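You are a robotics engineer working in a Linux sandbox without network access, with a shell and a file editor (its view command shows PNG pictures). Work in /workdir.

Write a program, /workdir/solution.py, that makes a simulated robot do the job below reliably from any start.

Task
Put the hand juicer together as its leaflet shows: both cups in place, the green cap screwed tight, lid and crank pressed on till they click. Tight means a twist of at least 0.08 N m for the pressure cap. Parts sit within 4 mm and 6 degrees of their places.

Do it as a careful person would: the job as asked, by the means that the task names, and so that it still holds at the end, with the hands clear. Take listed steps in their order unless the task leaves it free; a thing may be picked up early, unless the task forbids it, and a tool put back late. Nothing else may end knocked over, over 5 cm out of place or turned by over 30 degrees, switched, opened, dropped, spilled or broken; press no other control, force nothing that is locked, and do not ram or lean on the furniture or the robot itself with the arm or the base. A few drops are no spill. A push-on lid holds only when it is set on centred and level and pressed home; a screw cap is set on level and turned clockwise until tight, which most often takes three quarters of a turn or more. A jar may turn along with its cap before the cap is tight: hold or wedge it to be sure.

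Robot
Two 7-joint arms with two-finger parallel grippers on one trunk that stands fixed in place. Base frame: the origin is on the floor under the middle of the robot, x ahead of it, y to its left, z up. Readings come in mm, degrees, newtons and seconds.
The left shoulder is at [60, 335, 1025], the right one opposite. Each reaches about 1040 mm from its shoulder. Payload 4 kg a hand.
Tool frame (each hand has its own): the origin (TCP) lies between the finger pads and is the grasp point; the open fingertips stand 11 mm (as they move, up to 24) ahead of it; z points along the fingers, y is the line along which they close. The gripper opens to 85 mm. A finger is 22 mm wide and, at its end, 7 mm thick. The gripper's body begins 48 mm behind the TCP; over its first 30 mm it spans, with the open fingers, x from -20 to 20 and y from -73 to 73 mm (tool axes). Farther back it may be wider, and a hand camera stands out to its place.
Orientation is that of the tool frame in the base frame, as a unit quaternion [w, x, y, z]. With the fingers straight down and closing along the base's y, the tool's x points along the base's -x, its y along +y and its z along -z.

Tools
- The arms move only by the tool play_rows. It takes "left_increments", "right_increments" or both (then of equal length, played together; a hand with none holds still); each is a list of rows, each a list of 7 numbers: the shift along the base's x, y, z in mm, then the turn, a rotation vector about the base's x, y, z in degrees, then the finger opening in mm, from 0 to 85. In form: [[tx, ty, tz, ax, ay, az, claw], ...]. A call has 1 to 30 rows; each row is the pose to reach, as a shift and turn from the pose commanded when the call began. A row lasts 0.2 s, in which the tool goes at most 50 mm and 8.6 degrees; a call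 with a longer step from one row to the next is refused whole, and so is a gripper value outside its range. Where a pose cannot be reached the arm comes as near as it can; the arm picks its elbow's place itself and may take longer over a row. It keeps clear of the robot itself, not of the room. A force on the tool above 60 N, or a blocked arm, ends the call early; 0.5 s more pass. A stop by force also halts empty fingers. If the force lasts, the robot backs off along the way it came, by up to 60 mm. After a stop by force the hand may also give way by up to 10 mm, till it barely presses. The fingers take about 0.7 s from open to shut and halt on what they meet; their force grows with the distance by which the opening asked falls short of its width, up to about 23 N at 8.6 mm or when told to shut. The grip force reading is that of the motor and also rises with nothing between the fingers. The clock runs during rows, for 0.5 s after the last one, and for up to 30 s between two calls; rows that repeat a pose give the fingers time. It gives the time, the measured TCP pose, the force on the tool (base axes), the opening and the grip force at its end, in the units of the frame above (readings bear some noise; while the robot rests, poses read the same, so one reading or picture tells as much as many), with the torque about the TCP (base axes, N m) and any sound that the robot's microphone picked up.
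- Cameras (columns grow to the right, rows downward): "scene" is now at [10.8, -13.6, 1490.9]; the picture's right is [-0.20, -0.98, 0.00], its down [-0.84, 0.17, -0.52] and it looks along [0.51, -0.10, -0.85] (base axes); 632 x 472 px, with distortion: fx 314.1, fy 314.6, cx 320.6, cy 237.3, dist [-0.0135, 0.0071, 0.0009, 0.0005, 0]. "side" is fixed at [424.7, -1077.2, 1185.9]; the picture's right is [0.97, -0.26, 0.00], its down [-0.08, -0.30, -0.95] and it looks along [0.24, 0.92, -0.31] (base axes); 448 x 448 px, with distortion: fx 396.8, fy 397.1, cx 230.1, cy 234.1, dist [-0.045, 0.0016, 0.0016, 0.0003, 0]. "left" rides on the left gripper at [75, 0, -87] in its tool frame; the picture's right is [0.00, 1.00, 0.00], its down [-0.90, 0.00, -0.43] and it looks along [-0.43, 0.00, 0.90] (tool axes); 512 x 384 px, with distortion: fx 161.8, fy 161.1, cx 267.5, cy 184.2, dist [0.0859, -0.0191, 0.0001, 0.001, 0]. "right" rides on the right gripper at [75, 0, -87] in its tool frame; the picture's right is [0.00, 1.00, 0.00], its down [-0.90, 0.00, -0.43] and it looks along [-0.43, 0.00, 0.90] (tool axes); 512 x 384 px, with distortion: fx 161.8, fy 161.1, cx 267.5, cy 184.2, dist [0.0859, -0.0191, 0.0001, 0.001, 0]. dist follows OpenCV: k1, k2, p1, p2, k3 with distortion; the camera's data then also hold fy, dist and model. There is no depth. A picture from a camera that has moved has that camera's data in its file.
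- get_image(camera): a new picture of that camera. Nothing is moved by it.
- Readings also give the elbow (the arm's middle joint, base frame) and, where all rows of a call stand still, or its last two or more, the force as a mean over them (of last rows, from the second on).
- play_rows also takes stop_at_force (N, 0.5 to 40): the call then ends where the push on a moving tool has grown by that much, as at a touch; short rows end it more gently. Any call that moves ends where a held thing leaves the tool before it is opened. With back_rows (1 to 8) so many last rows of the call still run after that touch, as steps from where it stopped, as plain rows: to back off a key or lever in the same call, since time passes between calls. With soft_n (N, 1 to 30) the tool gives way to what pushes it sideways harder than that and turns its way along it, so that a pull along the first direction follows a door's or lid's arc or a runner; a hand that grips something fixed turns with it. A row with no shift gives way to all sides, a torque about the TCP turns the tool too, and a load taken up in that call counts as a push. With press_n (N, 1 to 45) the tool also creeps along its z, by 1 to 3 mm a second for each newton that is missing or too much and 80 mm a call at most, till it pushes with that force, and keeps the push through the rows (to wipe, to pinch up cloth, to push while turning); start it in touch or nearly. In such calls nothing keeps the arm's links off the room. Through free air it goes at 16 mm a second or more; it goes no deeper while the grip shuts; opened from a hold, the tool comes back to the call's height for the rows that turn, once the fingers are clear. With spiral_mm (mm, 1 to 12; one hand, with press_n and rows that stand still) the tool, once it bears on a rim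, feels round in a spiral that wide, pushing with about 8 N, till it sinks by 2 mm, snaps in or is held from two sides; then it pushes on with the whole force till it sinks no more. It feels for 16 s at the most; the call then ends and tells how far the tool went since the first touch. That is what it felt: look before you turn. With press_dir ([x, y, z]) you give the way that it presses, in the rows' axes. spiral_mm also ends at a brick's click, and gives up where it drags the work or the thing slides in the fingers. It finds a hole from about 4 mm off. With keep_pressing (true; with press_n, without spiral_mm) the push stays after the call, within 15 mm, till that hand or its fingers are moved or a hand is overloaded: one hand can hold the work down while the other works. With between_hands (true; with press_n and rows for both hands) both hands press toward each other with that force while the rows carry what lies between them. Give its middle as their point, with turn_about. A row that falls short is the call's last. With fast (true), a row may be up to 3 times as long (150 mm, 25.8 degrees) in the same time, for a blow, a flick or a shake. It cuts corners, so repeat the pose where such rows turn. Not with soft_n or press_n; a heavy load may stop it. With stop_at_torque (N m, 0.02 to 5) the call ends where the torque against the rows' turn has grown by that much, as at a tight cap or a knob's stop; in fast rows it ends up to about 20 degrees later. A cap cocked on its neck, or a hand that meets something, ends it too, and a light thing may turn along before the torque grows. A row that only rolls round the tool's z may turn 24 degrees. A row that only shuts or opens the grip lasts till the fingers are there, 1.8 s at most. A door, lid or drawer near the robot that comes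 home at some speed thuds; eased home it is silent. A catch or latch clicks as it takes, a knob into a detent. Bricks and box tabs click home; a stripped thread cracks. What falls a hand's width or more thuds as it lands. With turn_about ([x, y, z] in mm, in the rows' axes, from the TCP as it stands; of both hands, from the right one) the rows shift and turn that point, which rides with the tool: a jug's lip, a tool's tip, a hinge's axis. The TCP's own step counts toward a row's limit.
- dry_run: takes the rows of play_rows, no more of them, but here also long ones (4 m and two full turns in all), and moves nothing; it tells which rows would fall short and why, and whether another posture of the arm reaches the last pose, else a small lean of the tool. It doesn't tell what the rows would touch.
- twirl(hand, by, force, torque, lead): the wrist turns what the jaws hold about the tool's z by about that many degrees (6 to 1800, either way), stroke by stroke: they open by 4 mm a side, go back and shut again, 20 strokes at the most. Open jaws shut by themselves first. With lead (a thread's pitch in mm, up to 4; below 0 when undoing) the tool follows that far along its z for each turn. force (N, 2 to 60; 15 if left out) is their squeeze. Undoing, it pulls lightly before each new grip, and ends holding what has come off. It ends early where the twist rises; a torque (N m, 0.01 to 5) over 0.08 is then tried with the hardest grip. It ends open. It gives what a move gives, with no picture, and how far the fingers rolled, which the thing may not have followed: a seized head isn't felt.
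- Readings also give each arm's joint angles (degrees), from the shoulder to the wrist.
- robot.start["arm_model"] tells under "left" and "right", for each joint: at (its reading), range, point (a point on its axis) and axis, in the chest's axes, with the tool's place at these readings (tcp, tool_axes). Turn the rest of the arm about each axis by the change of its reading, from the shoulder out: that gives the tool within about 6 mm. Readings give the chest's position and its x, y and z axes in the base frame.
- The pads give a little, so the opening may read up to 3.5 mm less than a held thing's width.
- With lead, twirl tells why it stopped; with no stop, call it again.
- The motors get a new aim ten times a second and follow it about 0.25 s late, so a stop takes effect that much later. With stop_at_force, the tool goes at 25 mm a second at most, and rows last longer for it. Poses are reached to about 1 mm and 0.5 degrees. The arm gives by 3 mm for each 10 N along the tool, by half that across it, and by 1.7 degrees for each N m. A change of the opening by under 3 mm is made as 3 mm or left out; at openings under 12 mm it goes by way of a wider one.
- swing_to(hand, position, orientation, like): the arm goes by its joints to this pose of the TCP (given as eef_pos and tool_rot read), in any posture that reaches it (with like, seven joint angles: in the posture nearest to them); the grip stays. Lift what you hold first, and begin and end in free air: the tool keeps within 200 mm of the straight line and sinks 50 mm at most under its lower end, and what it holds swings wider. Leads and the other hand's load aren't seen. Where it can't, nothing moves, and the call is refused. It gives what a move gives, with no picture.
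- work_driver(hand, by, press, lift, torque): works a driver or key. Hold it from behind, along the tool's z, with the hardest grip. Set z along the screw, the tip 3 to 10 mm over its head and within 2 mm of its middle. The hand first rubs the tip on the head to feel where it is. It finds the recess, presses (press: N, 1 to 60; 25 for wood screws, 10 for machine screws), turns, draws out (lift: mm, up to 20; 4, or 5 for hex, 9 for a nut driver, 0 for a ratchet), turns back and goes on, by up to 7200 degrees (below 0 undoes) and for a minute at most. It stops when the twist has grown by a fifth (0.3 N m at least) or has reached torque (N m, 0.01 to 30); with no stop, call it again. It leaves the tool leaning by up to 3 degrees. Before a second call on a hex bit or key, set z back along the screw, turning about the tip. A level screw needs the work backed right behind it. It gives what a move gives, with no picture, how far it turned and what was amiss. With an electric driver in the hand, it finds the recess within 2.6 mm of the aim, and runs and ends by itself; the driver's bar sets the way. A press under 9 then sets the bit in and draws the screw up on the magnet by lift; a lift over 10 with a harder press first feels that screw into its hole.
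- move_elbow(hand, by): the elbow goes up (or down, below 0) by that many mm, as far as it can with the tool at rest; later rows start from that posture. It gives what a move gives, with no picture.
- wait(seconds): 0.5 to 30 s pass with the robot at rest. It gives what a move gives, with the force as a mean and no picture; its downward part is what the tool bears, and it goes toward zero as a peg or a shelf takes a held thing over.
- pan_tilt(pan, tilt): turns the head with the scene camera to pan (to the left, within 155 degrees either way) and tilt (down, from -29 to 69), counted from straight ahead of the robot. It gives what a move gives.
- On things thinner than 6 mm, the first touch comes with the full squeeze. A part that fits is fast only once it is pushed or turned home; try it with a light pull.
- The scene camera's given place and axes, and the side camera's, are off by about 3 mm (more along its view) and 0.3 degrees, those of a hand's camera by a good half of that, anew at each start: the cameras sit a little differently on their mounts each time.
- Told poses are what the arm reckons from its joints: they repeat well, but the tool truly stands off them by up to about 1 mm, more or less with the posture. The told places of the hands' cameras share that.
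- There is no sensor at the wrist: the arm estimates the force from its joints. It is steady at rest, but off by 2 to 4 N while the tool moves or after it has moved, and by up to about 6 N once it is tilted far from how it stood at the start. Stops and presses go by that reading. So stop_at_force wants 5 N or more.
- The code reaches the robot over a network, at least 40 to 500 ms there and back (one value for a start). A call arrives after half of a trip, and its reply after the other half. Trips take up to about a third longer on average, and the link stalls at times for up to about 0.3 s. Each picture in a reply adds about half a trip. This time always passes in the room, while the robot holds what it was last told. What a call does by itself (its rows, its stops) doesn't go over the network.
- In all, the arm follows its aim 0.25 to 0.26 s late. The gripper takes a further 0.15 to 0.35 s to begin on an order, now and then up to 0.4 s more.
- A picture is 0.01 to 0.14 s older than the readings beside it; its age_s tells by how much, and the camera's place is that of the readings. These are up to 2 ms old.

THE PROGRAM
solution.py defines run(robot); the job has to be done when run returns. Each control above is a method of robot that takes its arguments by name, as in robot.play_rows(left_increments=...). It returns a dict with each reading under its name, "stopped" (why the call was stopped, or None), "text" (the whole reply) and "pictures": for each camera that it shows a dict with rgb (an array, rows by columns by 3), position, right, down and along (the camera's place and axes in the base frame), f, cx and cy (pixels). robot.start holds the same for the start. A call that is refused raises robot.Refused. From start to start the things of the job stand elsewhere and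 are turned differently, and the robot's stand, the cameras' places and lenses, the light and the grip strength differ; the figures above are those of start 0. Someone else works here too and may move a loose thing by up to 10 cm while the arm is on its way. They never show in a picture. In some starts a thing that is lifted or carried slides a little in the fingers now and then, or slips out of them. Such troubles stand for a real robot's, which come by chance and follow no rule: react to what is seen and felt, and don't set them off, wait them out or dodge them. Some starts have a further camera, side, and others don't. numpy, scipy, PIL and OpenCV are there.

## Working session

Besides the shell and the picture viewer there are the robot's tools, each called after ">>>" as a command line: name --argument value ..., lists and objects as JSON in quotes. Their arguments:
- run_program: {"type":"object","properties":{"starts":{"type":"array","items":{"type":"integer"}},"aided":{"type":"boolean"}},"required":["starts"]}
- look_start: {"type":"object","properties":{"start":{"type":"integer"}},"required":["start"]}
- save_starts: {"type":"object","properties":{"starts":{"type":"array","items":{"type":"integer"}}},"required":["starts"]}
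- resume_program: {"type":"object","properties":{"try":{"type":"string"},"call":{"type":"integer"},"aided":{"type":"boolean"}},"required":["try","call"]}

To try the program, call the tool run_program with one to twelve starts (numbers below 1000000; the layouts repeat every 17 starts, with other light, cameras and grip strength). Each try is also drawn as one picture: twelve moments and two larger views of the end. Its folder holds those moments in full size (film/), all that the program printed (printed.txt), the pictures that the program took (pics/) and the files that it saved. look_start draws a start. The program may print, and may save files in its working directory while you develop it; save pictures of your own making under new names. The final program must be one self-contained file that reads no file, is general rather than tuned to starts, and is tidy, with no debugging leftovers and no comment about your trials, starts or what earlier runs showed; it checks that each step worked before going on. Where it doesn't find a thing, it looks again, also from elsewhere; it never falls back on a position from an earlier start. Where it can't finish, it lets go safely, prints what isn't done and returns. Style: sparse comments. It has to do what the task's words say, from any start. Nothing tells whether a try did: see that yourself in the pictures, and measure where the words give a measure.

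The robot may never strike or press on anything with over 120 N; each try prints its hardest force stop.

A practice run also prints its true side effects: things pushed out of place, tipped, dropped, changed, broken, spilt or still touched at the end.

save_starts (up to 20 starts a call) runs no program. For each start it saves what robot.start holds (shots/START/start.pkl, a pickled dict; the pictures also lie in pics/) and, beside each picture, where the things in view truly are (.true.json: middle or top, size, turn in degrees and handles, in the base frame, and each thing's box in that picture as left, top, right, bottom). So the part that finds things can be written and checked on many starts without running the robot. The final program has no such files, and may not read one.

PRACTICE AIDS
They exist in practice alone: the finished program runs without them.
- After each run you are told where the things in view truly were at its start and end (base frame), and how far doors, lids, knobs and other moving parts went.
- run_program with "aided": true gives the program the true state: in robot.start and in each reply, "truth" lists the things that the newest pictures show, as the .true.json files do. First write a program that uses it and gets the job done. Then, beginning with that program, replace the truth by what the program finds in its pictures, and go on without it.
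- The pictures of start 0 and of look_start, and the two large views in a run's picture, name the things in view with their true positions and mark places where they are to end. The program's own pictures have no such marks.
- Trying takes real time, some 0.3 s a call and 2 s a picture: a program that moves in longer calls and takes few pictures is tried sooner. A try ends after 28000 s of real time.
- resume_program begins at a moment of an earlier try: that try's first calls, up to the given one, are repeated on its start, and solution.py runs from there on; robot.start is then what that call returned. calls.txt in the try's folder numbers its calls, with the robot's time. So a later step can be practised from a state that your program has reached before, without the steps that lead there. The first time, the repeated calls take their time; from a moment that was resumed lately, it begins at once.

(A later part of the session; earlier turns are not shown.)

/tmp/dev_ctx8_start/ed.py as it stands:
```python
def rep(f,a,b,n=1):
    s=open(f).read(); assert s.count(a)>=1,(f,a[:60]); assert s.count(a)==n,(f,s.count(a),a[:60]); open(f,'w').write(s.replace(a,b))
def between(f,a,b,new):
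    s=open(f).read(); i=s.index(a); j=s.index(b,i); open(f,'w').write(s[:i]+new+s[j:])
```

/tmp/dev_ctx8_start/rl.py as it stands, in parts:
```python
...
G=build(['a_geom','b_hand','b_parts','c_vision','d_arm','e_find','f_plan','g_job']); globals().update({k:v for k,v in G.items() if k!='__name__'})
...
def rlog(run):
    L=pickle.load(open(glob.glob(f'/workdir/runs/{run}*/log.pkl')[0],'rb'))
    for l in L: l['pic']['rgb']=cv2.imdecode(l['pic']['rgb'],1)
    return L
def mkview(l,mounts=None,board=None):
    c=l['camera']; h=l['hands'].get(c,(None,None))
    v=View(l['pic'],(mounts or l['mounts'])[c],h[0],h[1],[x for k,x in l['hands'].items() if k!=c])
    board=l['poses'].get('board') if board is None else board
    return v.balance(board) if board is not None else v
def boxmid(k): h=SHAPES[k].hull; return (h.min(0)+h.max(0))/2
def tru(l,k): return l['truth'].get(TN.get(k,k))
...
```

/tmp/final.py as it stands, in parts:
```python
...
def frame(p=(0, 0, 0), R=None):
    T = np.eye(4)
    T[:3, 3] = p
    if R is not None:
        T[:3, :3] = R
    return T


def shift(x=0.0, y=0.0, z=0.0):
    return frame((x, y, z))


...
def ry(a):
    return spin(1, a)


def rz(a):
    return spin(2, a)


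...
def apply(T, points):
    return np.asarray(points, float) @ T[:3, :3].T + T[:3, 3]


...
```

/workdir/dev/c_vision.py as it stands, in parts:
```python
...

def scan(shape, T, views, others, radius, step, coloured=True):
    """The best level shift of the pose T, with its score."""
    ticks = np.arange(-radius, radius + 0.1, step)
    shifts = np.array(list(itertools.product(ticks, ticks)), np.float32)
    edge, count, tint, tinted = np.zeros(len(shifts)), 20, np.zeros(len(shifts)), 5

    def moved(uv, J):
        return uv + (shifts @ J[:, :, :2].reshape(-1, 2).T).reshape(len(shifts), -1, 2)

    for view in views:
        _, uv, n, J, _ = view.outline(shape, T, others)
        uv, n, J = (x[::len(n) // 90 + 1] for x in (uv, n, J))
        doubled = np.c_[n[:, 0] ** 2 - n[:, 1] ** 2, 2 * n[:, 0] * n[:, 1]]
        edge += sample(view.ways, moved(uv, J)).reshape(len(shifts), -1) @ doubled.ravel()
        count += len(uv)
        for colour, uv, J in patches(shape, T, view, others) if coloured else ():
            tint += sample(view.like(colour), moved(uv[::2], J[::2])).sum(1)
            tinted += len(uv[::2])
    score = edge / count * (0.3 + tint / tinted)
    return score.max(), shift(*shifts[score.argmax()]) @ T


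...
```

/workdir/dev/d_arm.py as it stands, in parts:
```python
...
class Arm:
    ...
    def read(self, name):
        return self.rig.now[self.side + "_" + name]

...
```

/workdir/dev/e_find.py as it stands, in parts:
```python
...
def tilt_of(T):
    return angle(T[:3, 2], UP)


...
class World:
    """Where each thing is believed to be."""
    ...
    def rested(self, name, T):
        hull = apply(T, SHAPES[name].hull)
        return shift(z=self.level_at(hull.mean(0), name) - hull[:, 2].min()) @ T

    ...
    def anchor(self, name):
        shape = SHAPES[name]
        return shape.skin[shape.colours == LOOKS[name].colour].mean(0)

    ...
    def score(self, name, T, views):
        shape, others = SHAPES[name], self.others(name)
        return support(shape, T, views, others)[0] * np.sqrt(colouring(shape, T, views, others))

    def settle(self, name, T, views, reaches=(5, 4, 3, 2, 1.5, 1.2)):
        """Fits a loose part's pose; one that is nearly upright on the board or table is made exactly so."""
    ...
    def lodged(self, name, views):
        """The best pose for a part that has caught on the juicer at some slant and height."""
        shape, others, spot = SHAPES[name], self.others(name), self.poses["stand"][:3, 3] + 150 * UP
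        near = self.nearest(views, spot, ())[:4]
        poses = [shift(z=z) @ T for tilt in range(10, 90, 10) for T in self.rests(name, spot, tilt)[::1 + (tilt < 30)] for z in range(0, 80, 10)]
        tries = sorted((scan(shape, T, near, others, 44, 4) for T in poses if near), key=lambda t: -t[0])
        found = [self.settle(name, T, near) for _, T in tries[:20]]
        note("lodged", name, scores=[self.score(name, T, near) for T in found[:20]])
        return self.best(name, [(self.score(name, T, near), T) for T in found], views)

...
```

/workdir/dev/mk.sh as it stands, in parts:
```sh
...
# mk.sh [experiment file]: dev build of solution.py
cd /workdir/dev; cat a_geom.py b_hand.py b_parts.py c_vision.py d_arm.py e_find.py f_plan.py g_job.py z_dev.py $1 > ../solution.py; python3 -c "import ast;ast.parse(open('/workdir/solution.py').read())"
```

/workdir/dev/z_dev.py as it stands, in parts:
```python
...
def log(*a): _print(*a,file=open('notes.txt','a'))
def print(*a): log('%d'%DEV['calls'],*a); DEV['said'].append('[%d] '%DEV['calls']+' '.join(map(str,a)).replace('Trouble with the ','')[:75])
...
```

```bash
cd /workdir/dev; cat > t.py <<'E'
from ed import *
rep('c_vision.py','''def scan(shape, T, views, others, radius, step, coloured=True):
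    """The best level shift of the pose T, with its score."""
    ticks = np.arange(-radius, radius + 0.1, step)
    shifts = np.array(list(itertools.product(ticks, ticks)), np.float32)
''','''def scan(shape, T, views, others, radius, step, coloured=True, lifts=(0,)):
    """The best shift of the pose T, level or by one of the lifts, with its score."""
    ticks = np.arange(-radius, radius + 0.1, step)
    shifts = np.stack(np.meshgrid(ticks, ticks, lifts, indexing="ij"), -1).reshape(-1, 3).astype(np.float32)
''')
rep('c_vision.py',"return uv + (shifts @ J[:, :, :2].reshape(-1, 2).T).reshape(len(shifts), -1, 2)","return np.float32(uv) + (shifts @ np.float32(J).reshape(-1, 3).T).reshape(len(shifts), -1, 2)")
rep('c_vision.py',"@ doubled.ravel()","@ np.float32(doubled).ravel()")
between('e_find.py',"        poses = [shift(z=z) @ T for tilt in range(10, 90, 10)","        found = [self.settle(name, T, near) for _, T in tries[:20]]","""        turns = [rz(yaw) @ ry(tilt) for tilt in range(10, 125, 11) for yaw in np.arange(0, 360, 11 / np.sin(np.radians(tilt)))]
        poses = [shift(z=40) @ self.rested(name, frame(spot - apply(T, self.anchor(name))) @ T) for T in turns]
        tries = sorted((scan(shape, T, near, others, 44, 4, lifts=range(-40, 41, 10)) for T in poses if near), key=lambda t: -t[0])
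""")
E
python3 t.py; sed -n '/def lodged/,/def hunt/p' e_find.py; cat > tlodge.py <<'E'
from rl import *
import time,re
G['note']=lambda *a,**k:None
def one(a):
    run,name,c=a; L=rlog(run); ls=[l for l in L if l['call']>c][:4]
    ck=pickle.load(open(f'/workdir/runs/{run}/ck_{name}.pkl','rb'))
    W=World(); W.poses=dict(ls[-1]['poses']); W.poses.pop(name,None); W.table=ck['table']; W.upset={name}
    V=[mkview(l) for l in ls]; t=time.time(); s,T=W.lodged(name,V); tr=tru(ls[-1],name)
    return '%s %s score %.2f err %s tilt %.0f:%s  %.0fs'%(run,name,s,(apply(T,boxmid(name))-tr['centre']).round(),tilt_of(T),tr['tilt'],time.time()-t)
C=[]
for d in sorted(glob.glob('/workdir/runs/04[67]_start*/log.pkl')):
    d=d[:-8]
    for m in re.finditer(r'^(\d+) DROPPED (auger|strainer|lid)',open(d+'/notes.txt').read(),re.M): C.append((d.split('/')[-1],m[2],int(m[1])))
if __name__=='__main__':
    from multiprocessing import Pool
    for r in Pool(2).imap(one,C): print(r,flush=True)
E
python3 tlodge.py
```

```text
    def lodged(self, name, views):
        """The best pose for a part that has caught on the juicer at some slant and height."""
        shape, others, spot = SHAPES[name], self.others(name), self.poses["stand"][:3, 3] + 150 * UP
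        near = self.nearest(views, spot, ())[:4]
        turns = [rz(yaw) @ ry(tilt) for tilt in range(10, 125, 11) for yaw in np.arange(0, 360, 11 / np.sin(np.radians(tilt)))]
        poses = [shift(z=40) @ self.rested(name, frame(spot - apply(T, self.anchor(name))) @ T) for T in turns]
        tries = sorted((scan(shape, T, near, others, 44, 4, lifts=range(-40, 41, 10)) for T in poses if near), key=lambda t: -t[0])
        found = [self.settle(name, T, near) for _, T in tries[:20]]
        note("lodged", name, scores=[self.score(name, T, near) for T in found[:20]])
        return self.best(name, [(self.score(name, T, near), T) for T in found], views)

    def hunt(self, name, views, spots=()):
046_start271 lid score 0.49 err [ 11. -11. -13.] tilt 131:49  13s
047_start274 auger score 0.49 err [-1. -0. -0.] tilt 102:103  10s
047_start275 auger score 0.59 err [ 1. -1.  0.] tilt 0:0  10s
047_start276 strainer score 0.55 err [-1.  2. -1.] tilt 47:47  14s
047_start276 auger score 0.48 err [-1.  1. -1.] tilt 53:54  10s
047_start278 strainer score 0.65 err [1. 0. 0.] tilt 32:32  12s
047_start278 auger score 0.06 err [ 59. 318. 941.] tilt 120:80  11s
047_start279 auger score 0.37 err [-0. -2.  0.] tilt 102:102  11s
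047_start280 strainer score 0.34 err [-2.  1. -7.] tilt 41:45  14s
047_start280 auger score 0.44 err [-1.  0. -0.] tilt 63:63  12s
047_start281 strainer score 0.55 err [ 0. -2. -1.] tilt 47:47  15s
047_start281 lid score 0.50 err [ -4. -16. -14.] tilt 132:49  16s
```

```bash
cd /workdir/dev; ls -la; wc -l a_geom.py b_hand.py b_parts.py c_vision.py d_arm.py e_find.py f_plan.py g_job.py z_dev.py
```

```text
total 516
drwxr-xr-x 2 agent agent  4096 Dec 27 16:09 .
drwxr-xr-x 7 agent agent  4096 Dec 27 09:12 ..
-rw-r--r-- 1 agent agent  9840 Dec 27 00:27 a_geom.py
-rw-r--r-- 1 agent agent   588 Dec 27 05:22 anom.py
-rw-r--r-- 1 agent agent  2815 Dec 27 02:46 b_hand.py
-rw-r--r-- 1 agent agent  3577 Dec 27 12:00 b_parts.py
-rw-r--r-- 1 agent agent 13326 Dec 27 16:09 c_vision.py
-rw-r--r-- 1 agent agent 11223 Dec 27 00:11 calib.pkl
-rw-r--r-- 1 agent agent 10580 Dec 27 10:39 d_arm.py
-rw-r--r-- 1 agent agent  1586 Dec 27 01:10 dimfit.py
-rw-r--r-- 1 agent agent  3081 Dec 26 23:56 dims.py
-rw-r--r-- 1 agent agent   511 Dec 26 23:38 e1.py
-rw-r--r-- 1 agent agent  1236 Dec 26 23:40 e2.py
-rw-r--r-- 1 agent agent  2148 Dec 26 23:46 e3.py
-rw-r--r-- 1 agent agent  1661 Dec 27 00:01 e4.py
-rw-r--r-- 1 agent agent 19032 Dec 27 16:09 e_find.py
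-rw-r--r-- 1 agent agent 17512 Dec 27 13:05 e_find_045.bak
-rw-r--r-- 1 agent agent   264 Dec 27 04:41 ed.py
-rw-r--r-- 1 agent agent 10518 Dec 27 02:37 f_plan.old
-rw-r--r-- 1 agent agent 18658 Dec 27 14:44 f_plan.py
-rw-r--r-- 1 agent agent 18546 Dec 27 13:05 f_plan_045.bak
-rw-r--r-- 1 agent agent  1686 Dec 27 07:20 fin.py
-rw-r--r-- 1 agent agent  1560 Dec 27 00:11 fing.py
-rw-r--r-- 1 agent agent  3116 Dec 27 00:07 fitdims.py
-rw-r--r-- 1 agent agent  2658 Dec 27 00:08 fitdims2.py
-rw-r--r-- 1 agent agent 10625 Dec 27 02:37 g_job.old
-rw-r--r-- 1 agent agent 31147 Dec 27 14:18 g_job.py
-rw-r--r-- 1 agent agent 30573 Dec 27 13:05 g_job_045.bak
-rw-r--r-- 1 agent agent   863 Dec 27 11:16 judge.py
-rw-r--r-- 1 agent agent  2345 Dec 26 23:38 lib0.py
-rw-r--r-- 1 agent agent   538 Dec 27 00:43 load.py
-rwxr-xr-x 1 agent agent   267 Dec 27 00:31 mk.sh
-rw-r--r-- 1 agent agent   518 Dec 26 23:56 ov.py
-rw-r--r-- 1 agent agent  1988 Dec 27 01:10 rl.py
-rw-r--r-- 1 agent agent   369 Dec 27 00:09 stats.py
-rw-r--r-- 1 agent agent  1618 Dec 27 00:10 stats2.py
-rw-r--r-- 1 agent agent  1424 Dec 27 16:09 t.py
-rw-r--r-- 1 agent agent   844 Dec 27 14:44 t2.py
-rw-r--r-- 1 agent agent  1201 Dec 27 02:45 t_hand.py
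-rw-r--r-- 1 agent agent  1531 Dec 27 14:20 tfall.py
-rw-r--r-- 1 agent agent  1758 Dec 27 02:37 tfind.py
-rw-r--r-- 1 agent agent  1896 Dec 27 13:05 thand2.py
-rw-r--r-- 1 agent agent   898 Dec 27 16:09 tlodge.py
-rw-r--r-- 1 agent agent   588 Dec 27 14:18 tmem.py
-rw-r--r-- 1 agent agent  2800 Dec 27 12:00 tplan.py
-rw-r--r-- 1 agent agent   508 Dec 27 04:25 tr.py
-rw-r--r-- 1 agent agent   912 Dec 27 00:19 tshow.py
-rw-r--r-- 1 agent agent   889 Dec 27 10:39 tsing.py
-rw-r--r-- 1 agent agent  2401 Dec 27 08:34 tsyn.py
-rw-r--r-- 1 agent agent  1715 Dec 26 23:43 view.py
-rw-r--r-- 1 agent agent  1026 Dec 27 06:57 why.py
-rw-r--r-- 1 agent agent  3149 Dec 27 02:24 world0.pkl
-rw-r--r-- 1 agent agent  3149 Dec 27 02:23 world1.pkl
-rw-r--r-- 1 agent agent  3149 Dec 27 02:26 world10.pkl
-rw-r--r-- 1 agent agent  3149 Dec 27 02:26 world11.pkl
-rw-r--r-- 1 agent agent  3149 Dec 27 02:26 world12.pkl
-rw-r--r-- 1 agent agent  3149 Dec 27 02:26 world13.pkl
-rw-r--r-- 1 agent agent  3149 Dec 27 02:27 world14.pkl
-rw-r--r-- 1 agent agent  3149 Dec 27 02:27 world15.pkl
-rw-r--r-- 1 agent agent  3149 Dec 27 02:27 world16.pkl
-rw-r--r-- 1 agent agent  3149 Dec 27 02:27 world17.pkl
-rw-r--r-- 1 agent agent  3149 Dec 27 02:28 world18.pkl
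-rw-r--r-- 1 agent agent  3149 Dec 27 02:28 world19.pkl
-rw-r--r-- 1 agent agent  3149 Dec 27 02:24 world2.pkl
-rw-r--r-- 1 agent agent  3149 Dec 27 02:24 world3.pkl
-rw-r--r-- 1 agent agent  3149 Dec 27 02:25 world4.pkl
-rw-r--r-- 1 agent agent  3149 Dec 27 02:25 world5.pkl
-rw-r--r-- 1 agent agent  3149 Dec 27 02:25 world6.pkl
-rw-r--r-- 1 agent agent  3149 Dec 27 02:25 world7.pkl
-rw-r--r-- 1 agent agent  3149 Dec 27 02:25 world8.pkl
-rw-r--r-- 1 agent agent  3149 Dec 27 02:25 world9.pkl
-rw-r--r-- 1 agent agent   215 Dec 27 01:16 x1.py
-rw-r--r-- 1 agent agent   265 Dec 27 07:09 x10.py
-rw-r--r-- 1 agent agent   399 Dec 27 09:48 x11.py
-rw-r--r-- 1 agent agent   958 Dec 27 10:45 x12.py
-rw-r--r-- 1 agent agent  1807 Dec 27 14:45 x13.py
-rw-r--r-- 1 agent agent    58 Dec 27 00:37 x2.py
-rw-r--r-- 1 agent agent   889 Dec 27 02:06 x3.py
-rw-r--r-- 1 agent agent   555 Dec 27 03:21 x4.py
-rw-r--r-- 1 agent agent   698 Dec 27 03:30 x5.py
-rw-r--r-- 1 agent agent   950 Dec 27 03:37 x6.py
-rw-r--r-- 1 agent agent  1197 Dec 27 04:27 x7.py
-rw-r--r-- 1 agent agent   591 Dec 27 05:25 x8.py
-rw-r--r-- 1 agent agent  1292 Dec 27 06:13 x9.py
-rw-r--r-- 1 agent agent  4766 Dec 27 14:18 z_dev.py
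   266 a_geom.py
    55 b_hand.py
    66 b_parts.py
   269 c_vision.py
   215 d_arm.py
   320 e_find.py
   320 f_plan.py
   628 g_job.py
    68 z_dev.py
  2207 total
```

```bash
cd /workdir/dev; cat e_find.py
```

```text
# ---------------------------------------------------------------- finding things

LOOSE, CELL = (8, 8, 6, 12, 12, 12), 4.0
SURE, LIKELY = 0.33, 0.2
UNLIKE = {"green": ("grey", "pale", "black", "orange", None), "orange": ("grey", "pale", "black", "steel", None),
          "brown": ("grey", "pale"), "black": ("pale",), "steel": ("pale",)}


def tilt_of(T):
    return angle(T[:3, 2], UP)


def floor_plan(height):
    return np.mgrid[150:1200:CELL, -780:780:CELL, height:height + 0.5][..., 0].transpose(1, 2, 0)


def mosaic(views, grid, layers):
    """For the places of a grid, the weighted sums of the values and of the masks that layers gives for each view."""
    found, seen = np.zeros((2,) + grid.shape[:2])
    for view in views:
        (values, mask), uv = layers(view), view.project(grid)
        weight = np.minimum(1, (2 * view.focal[0] / norm(grid - view.eye)) ** 2) * unit(view.eye - grid)[..., 2] ** 2
        found += sample(values * mask, uv) * weight
        seen += sample(mask, uv) * weight
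    return found, seen


class World:
    """Where each thing is believed to be."""

    def __init__(self):
        self.poses, self.table, self.upset, self.lost = {}, None, set(), {}

    def others(self, *without):
        return [(SHAPES[n], T) for n, T in self.poses.items() if n not in without]

    def middle(self, name):
        return apply(self.poses[name], SHAPES[name].middle)

    def ground(self, points, margin=0.0):
        def over(name):
            local = np.abs(apply(inv(self.poses[name]), points)[..., :2])
            return (local < SHAPES[name].solids[0].half[:2] + margin).all(-1)

        return np.where(over("stand"), BOARD_Z + DECK, np.where(over("board"), BOARD_Z, TABLE_Z))

    def brink(self, points):
        """From 1 at the table's edge to 0 well inside: how easily a thing that tumbles there ends on the floor."""
        inside = TABLE.solids[0].half - np.abs(apply(inv(self.table), points))
        return np.exp(-np.maximum(inside[..., :2].min(-1), 0) / 75)

    def level_at(self, points, name):
        """The height at which that part would rest, be it on the stand's drum or on what stands there."""
        middle, height = self.poses["stand"][:2, 3], self.ground(points)
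        height = np.where(norm(points[..., :2] - middle) < 76, BOARD_Z + DRUM, height)
        for other, radius, top in (("bowl", 52, 5), ("seal", 20, 9), ("strainer", 40, 4), ("lid", 59, 26)):
            if other != name and other in self.poses and norm(self.poses[other][:2, 3] - middle) < 10:
                height = np.where(norm(points[..., :2] - middle) < radius, self.poses[other][2, 3] + top, height)
        return height

    def rested(self, name, T):
        hull = apply(T, SHAPES[name].hull)
        return shift(z=self.level_at(hull.mean(0), name) - hull[:, 2].min()) @ T

    def lose(self, name):
        self.lost[name] = apply(self.rested(name, self.poses.pop(name)), SHAPES[name].middle)
        self.upset.add(name)

    def shadows(self):
        """Points round the places where parts that fell onto the juicer may stick up, as long as they are not found."""
        dome = 125 * unit(np.mgrid[-4:5, -4:5, 1:5].reshape(3, -1).T)
        return [place + dome for name, place in self.lost.items() if name not in self.poses and place[2] > BOARD_Z + DRUM]

    def find_fixture(self, name, view, xs, ys, yaws, z, lean=0.0):
        shape, others = SHAPES[name], self.others(name, "board")
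        tries = [scan(shape, shift(x, y, z) @ rz(yaw) @ ry(lean), [view], (), 60, 6, False)
                 for x in xs for y in ys for yaw in yaws]
        poses = [fit(shape, T, [view], (20, 20, 0, 0, 0, 6), others, (5, 4, 3, 2, 1.5))
                 for _, T in sorted(tries, key=lambda t: -t[0])[:8]]
        score, T = max(((support(shape, T, [view], others)[0], T) for T in poses), key=lambda t: t[0])
        if score > 0.3:
            self.poses[name] = T
        return score > 0.3

    def find_stand(self, view):
        return self.find_fixture("stand", view, range(380, 800, 110), range(-330, 340, 110), range(-180, 0, 9), BOARD_Z)

    def refitted(self, name, views, radius=18, swing=4):
        """The pose of a level thing near where it was."""
        shape, others, T = SHAPES[name], self.others(name, "board"), self.poses[name]
        tries = [scan(shape, nudged(T, np.r_[0, 0, 0, 0, 0, a]), views, others, radius, 2, False) for a in np.linspace(-swing, swing, 9)]
        return fit(shape, max(tries, key=lambda t: t[0])[1], views, (3, 3, 0, 0, 0, swing / 4), others, (3, 2, 1.5, 1.2))

    def find_surroundings(self, views):
        """From an overview whose first picture is the head's: the cameras' mounts, the stand, the leaflet, the board."""
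        head, stand = views[0], SHAPES["stand"]
        first = self.poses["stand"]
        calibrate(views[1:], stand, first, np.zeros(6), 0.0)
        self.poses["stand"] = self.refitted("stand", views[1:])
        head.mount[:3, 3] += (self.poses["stand"] - first)[:3, 3] @ head.pose[:3, :3]
        T = calibrate(views, stand, self.poses["stand"], (3, 3, 0.5, 0, 0, 1), 0.1)
        pin = Shape(stand.solids[3], gap=2)
        self.poses["stand"] = max((T, T @ rz(180)), key=lambda T: support(pin, T, views)[0])
        if self.find_fixture("leaflet", head, range(700, 1000, 110), range(-550, 560, 110), range(-20, 21, 4), TABLE_Z, LEAFLET_LEAN):
            self.poses["leaflet"] = self.refitted("leaflet", views)
        self.poses["board"] = self.find_slab(SHAPES["board"], views, lambda v: v.tones[..., 1], range(-110, -70))
        self.poses["board"] = self.refitted("board", views, 8)
        self.poses["ring"] = self.poses["board"] @ shift(*RING)
        for view in views:
            view.balance(self.poses["board"])
        self.table = self.find_slab(TABLE, views, lambda v: np.clip(v.tones[..., 0] - v.tones[..., 2], -0.3, 0.3), range(-96, -83))

    def find_slab(self, shape, views, measure, yaws):
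        """The pose near the stand in which the measure drops most across the slab's outline."""
        grid = floor_plan(TABLE_Z + shape.middle[2])
        found, seen = mosaic(views, grid, lambda v: (measure(v), v.free))
        offsets, tries = np.mgrid[-110:111, -165:166, 0:1][..., 0].transpose(1, 2, 0) * CELL, []
        known = np.minimum(seen * 3, 1)
        for yaw in yaws:
            edge = (np.abs(apply(rz(-yaw), offsets)) - shape.solids[0].half)[..., :2].max(-1)
            inside, outside = (cv2.filter2D(found / (seen + 1e-6) * known, -1, 1.0 * band) / (cv2.filter2D(known, -1, 1.0 * band) + 1e-6)
                               for band in (np.abs(edge + 7) < 7, np.abs(edge - 7) < 7))
            contrast = np.where(norm(grid - self.poses["stand"][:3, 3]) < 300, inside - outside, -np.inf)
            tries.append((contrast.max(), shift(*grid.reshape(-1, 3)[contrast.argmax(), :2], TABLE_Z) @ rz(yaw)))
        return max(tries, key=lambda t: t[0])[1]

    def odd_colour(self, view, name):
        """How much more of the part's colour the pixels have than board or table, and which of them count."""
        colour = LOOKS[name].colour
        table, board, taken = np.zeros((3,) + view.free.shape, np.uint8)
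        view.paint(table, apply(self.table, TABLE.skin))
        view.paint(board, apply(self.poses["board"], SHAPES["board"].skin))
        for other, T in self.others(name, "board"):
            for solid, corners in zip(other.solids, other.corners):
                if other is SHAPES["leaflet"] or solid.colour not in UNLIKE.get(colour, ()):
                    view.paint(taken, apply(T, filled(corners) if len(corners) == 8 else corners))
        mask = view.free * table * (1 - cv2.dilate(taken, np.ones((5, 5), np.uint8)))
        like = view.like(colour)
        usual = [np.median(like[part]) if part.any() else 0 for part in (mask * board > 0, mask * (1 - board) > 0)]
        return like - np.where(board, *usual).astype(np.float32), mask

    def haunts(self, name):
        """A grid of places for the part, and which of them count: those near the board, or all if it may have tumbled."""
        grid = floor_plan(0)
        grid[..., 2] = self.level_at(grid, name) + 0.8 * self.anchor(name)[2]
        beyond = np.abs(apply(inv(self.poses["board"]), grid)) - SHAPES["board"].solids[0].half
        return grid, (beyond[..., :2] < 130).all(-1) | (name in self.upset)

    def spots(self, name, views):
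        """Places where the part's colour stands out all round and no known thing accounts for it, the best first."""
        radius, (grid, possible) = LOOKS[name].radius, self.haunts(name)
        found, seen = mosaic(views, grid, lambda v: self.odd_colour(v, name))
        found, seen = (cv2.GaussianBlur(x, (0, 0), 0.5 * radius / CELL) for x in (found, seen))
        level, reach = found / (seen + 0.2), (1.6 * radius + 10) / CELL
        around = [np.roll(level, np.round(reach * vec(np.cos(a), np.sin(a))).astype(int), (0, 1)) for a in np.arange(8) * np.pi / 4]
        peaks = level - np.maximum(np.sort(around, 0)[-3], 0)
        peaks[(peaks < cv2.dilate(peaks, np.ones((11, 11), np.uint8))) | ~possible] = 0
        order = np.argsort(-peaks.ravel())[:10]
        return [grid.reshape(-1, 3)[i] for i in order if peaks.ravel()[i] > max(0.01, 0.15 * peaks.max())]

    def anchor(self, name):
        shape = SHAPES[name]
        return shape.skin[shape.colours == LOOKS[name].colour].mean(0)

    def tilts(self, name):
        return [tilt for tilt in LOOKS[name].tilts if tilt < 180 or name in self.upset]

    def rests(self, name, spot, tilt):
        shape, anchor = SHAPES[name], self.anchor(name)
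        count = int(np.clip(shape.radius * 0.6, 12, 72)) if tilt % 180 or shape.keyed else 1
        turns = [rz(yaw) @ ry(tilt) for yaw in np.arange(count) * 360 / count]
        return [self.rested(name, frame(spot - apply(T, anchor)) @ T) for T in turns]

    def tipped(self, name, T):
        """The pose T tipped over the board's edge, if it is near one."""
        shape, board = SHAPES[name], self.poses["board"]
        middle = apply(inv(board) @ T, shape.middle)
        for k, half in enumerate((410, 165)):
            if abs(abs(middle[k]) - half) < 0.8 * shape.radius:
                outward = board[:3, k] * np.sign(middle[k])
                for tilt in (12, 25):
                    P = nudged(T, np.r_[0, 0, 0, np.cross(UP, outward) * tilt], shape.middle)
                    yield shift(z=TABLE_Z + 2 - apply(P, shape.hull)[:, 2].min()) @ P

    def crowded(self, name, T):
        """Whether the pose T reaches into another thing, or into or behind the leaflet."""
        skin = apply(T, SHAPES[name].skin[::3])
        if "leaflet" in self.poses:
            p = apply(inv(self.poses["leaflet"]), skin)
            if ((p[:, 0] > 4) & (np.abs(p[:, 1]) < 210)).mean() > 0.05:
                return True
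        return any((shape.distance(apply(inv(P), skin)) < -4).mean() > 0.1 for shape, P in self.others(name)
                   if norm(apply(P, shape.middle) - skin[0]) < shape.radius + 2 * SHAPES[name].radius)

    def score(self, name, T, views):
        shape, others = SHAPES[name], self.others(name)
        return support(shape, T, views, others)[0] * np.sqrt(colouring(shape, T, views, others))

    def settle(self, name, T, views, reaches=(5, 4, 3, 2, 1.5, 1.2)):
        """Fits a loose part's pose; one that is nearly upright on the board or table is made exactly so."""
        shape, others = SHAPES[name], self.others(name)
        T = fit(shape, T, views, LOOSE[:5] + (12 * shape.keyed,), others, reaches, T[:3, :3])
        level = self.rested(name, frame(T[:3, 3]) @ rz(heading(T[:3, 0])))
        if tilt_of(T) < 12 and abs(level[2, 3] - T[2, 3]) < 5:
            level = shift(*(apply(T, shape.middle) - apply(level, shape.middle))[:2]) @ level
            level = fit(shape, level, views, (4, 4, 0.3, 0, 0, 4 * shape.keyed), others, reaches[-3:])
            if support(shape, level, views, others)[0] > 0.92 * support(shape, T, views, others)[0]:
                return level
        return T if shape.keyed else frame(T[:3, 3]) @ rz(heading(T[:3, 2])) @ ry(tilt_of(T))

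    @staticmethod
    def nearest(views, spot, others):
        return sorted((v for v in views if v.shows(spot, others)), key=lambda v: norm(v.eye - spot) / v.focal[0])[:5]

    def search_at(self, name, spot, views):
        """Poses for a loose part near the spot, each with its score."""
        shape, others = SHAPES[name], self.others(name)
        near = self.nearest(views, spot, others)
        tries = [[scan(shape, T, near[:4], others, 21, 3) for T in self.rests(name, spot, tilt)] for tilt in self.tilts(name) if near]
        best, found = max([s for group in tries for s, _ in group], default=0), []
        for group in tries:
            for s, T in sorted(group, key=lambda t: -t[0])[:3]:
                if s > max(0.5 * best, 0.02):
                    starts = [self.rested(name, T)] + [scan(shape, P, near[:4], others, 12, 3)[1] for P in self.tipped(name, T)]
                    found += [self.settle(name, P, near) for P in starts]
        return [(self.score(name, T, near), T) for T in found if not self.crowded(name, T)]

    def best(self, name, found, views):
        """The best of the scored poses, or one that looks much like it: a lid turned round, a cup end for end."""
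        score, T = max(found, key=lambda t: t[0], default=(0.0, None))
        if score:
            near, twins = self.nearest(views, T[:3, 3] + 30 * UP, self.others(name)) or views, []
            if name == "lid":
                twins = sorted((T @ rz(a) for a in range(0, 360, 8)), key=lambda P: -self.score(name, P, near))[:2]
            elif name.endswith("cup") and tilt_of(T) > 60:
                twins = [T @ shift(z=SHAPES[name].hull[:, 2].max()) @ rx(180)]
            for P in (self.settle(name, P, near) for P in twins):
                score, T = max((score, T), (self.score(name, P, near), P), key=lambda t: t[0])
        return score, T

    def orient_cap(self, views):
        """Turns the cap's pose end for end if its hole shows at the wrong end; returns whether an end was seen."""
        T, votes = self.poses["cap"], []
        flipped = T @ shift(z=18) @ rx(180)
        disc = np.array([apply(rz(a), (r, 0, 0)) for r in (1.5, 4, 8.5, 10.5) for a in range(0, 360, 30)])
        slope = disc + UP
        for view, (end, sign) in itertools.product(views, ((T, 1), (flipped, -1))):
            facing = end[:3, 2] @ unit(end[:3, 3] - view.eye)
            if facing > 0.45 and all(view.shows(p, self.others("cap")) for p in apply(end, disc[36::3])):
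                tone = sample(view.tones[..., 1], view.project(apply(end, disc)))
                odd = tone[:24] - slope[:24] @ np.linalg.lstsq(slope[24:], tone[24:], rcond=None)[0]
                votes.append(facing * sign * np.sign(np.sqrt(np.mean(odd ** 2)) - 0.16))
        note("ends", "cap", votes=votes)
        if sum(votes) < 0:
            self.poses["cap"] = self.settle("cap", flipped, views, (2, 1.5, 1.2))
        return bool(votes)

    def search(self, name, views, spots=()):
        """The best pose for a loose part where its colour shows or at the given spots, with its score."""
        found = []
        for spot in self.spots(name, views) + list(spots):
            found += self.search_at(name, spot, views)
            if any(score > 0.48 for score, _ in found):
                break
        return self.best(name, found, views)

    def lodged(self, name, views):
        """The best pose for a part that has caught on the juicer at some slant and height."""
        shape, others, spot = SHAPES[name], self.others(name), self.poses["stand"][:3, 3] + 150 * UP
        near = self.nearest(views, spot, ())[:4]
        turns = [rz(yaw) @ ry(tilt) for tilt in range(10, 125, 11) for yaw in np.arange(0, 360, 11 / np.sin(np.radians(tilt)))]
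        poses = [shift(z=40) @ self.rested(name, frame(spot - apply(T, self.anchor(name))) @ T) for T in turns]
        tries = sorted((scan(shape, T, near, others, 44, 4, lifts=range(-40, 41, 10)) for T in poses if near), key=lambda t: -t[0])
        found = [self.settle(name, T, near) for _, T in tries[:20]]
        note("lodged", name, scores=[self.score(name, T, near) for T in found[:20]])
        return self.best(name, [(self.score(name, T, near), T) for T in found], views)

    def hunt(self, name, views, spots=()):
        """Like search; where the colour does not lead to the part, its outline is tried all over the table."""
        shape, others, (grid, possible) = SHAPES[name], self.others(name), self.haunts(name)
        places = grid[::10, ::10][(possible & (self.brink(grid) < 1))[::10, ::10]]
        best = self.search(name, views, spots)
        if best[0] < SURE and name in self.lost:
            best = max(best, self.lodged(name, views), key=lambda t: t[0])
        for tilt in self.tilts(name):
            if best[0] < SURE:
                sights = ((spot, self.nearest(views, spot, others)[:3]) for spot in places)
                matches = [max(scan(shape, T, near, others, 21, 3)[0] for T in self.rests(name, spot, tilt)) if near else 0 for spot, near in sights]
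                found = [hit for spot in places[np.argsort(matches)[-12:]] for hit in self.search_at(name, spot, views)]
                best = max(best, self.best(name, found, views), key=lambda t: t[0])
        return best

    def find_again(self, name, views):
        """The best pose near the believed one or, if that is a poor match, anywhere in the pictures."""
        T = self.settle(name, self.poses[name], views)
        found = [(self.score(name, T, views), T)] + self.search_at(name, apply(self.poses[name], self.anchor(name)), views)
        near = self.best(name, found, views)
        return near if near[0] > SURE else max(near, self.search(name, views), key=lambda t: t[0])

    def follow(self, names, views):
        """Finds again those of these parts that are no longer seen where they were."""
        for name in names:
            share, length = support(SHAPES[name], self.poses[name], views, self.others(name))
            if length > 100 and share < 0.2:
                score, T = self.find_again(name, views)
                note("follow", name, share=share, score=score, by=0 if T is None else apart(T, self.poses[name])[0])
                if score > SURE:
                    self.poses[name] = T

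    def anchored(self, name, point, views):
        """Refits a level thing about a point of it, and gives the views shifted so that each agrees with the result."""
        def fitted(seen_in, freedom):
            return fit(shape, self.poses[name], seen_in, freedom, self.others(name), (3, 2, 1.5, 1.2),
                       pivot=apply(inv(self.poses[name]), point), focus=70)

        shape = SHAPES[name]
        self.poses[name] = fitted(views, (1.5, 1.5, 0.15, 0, 0, 0.5 * (shape.keyed and name != "stand")))
        return [v.shifted((self.poses[name] - fitted([v], (0.7, 0.7, 0.7, 0, 0, 0)))[:3, 3]) for v in views]
```

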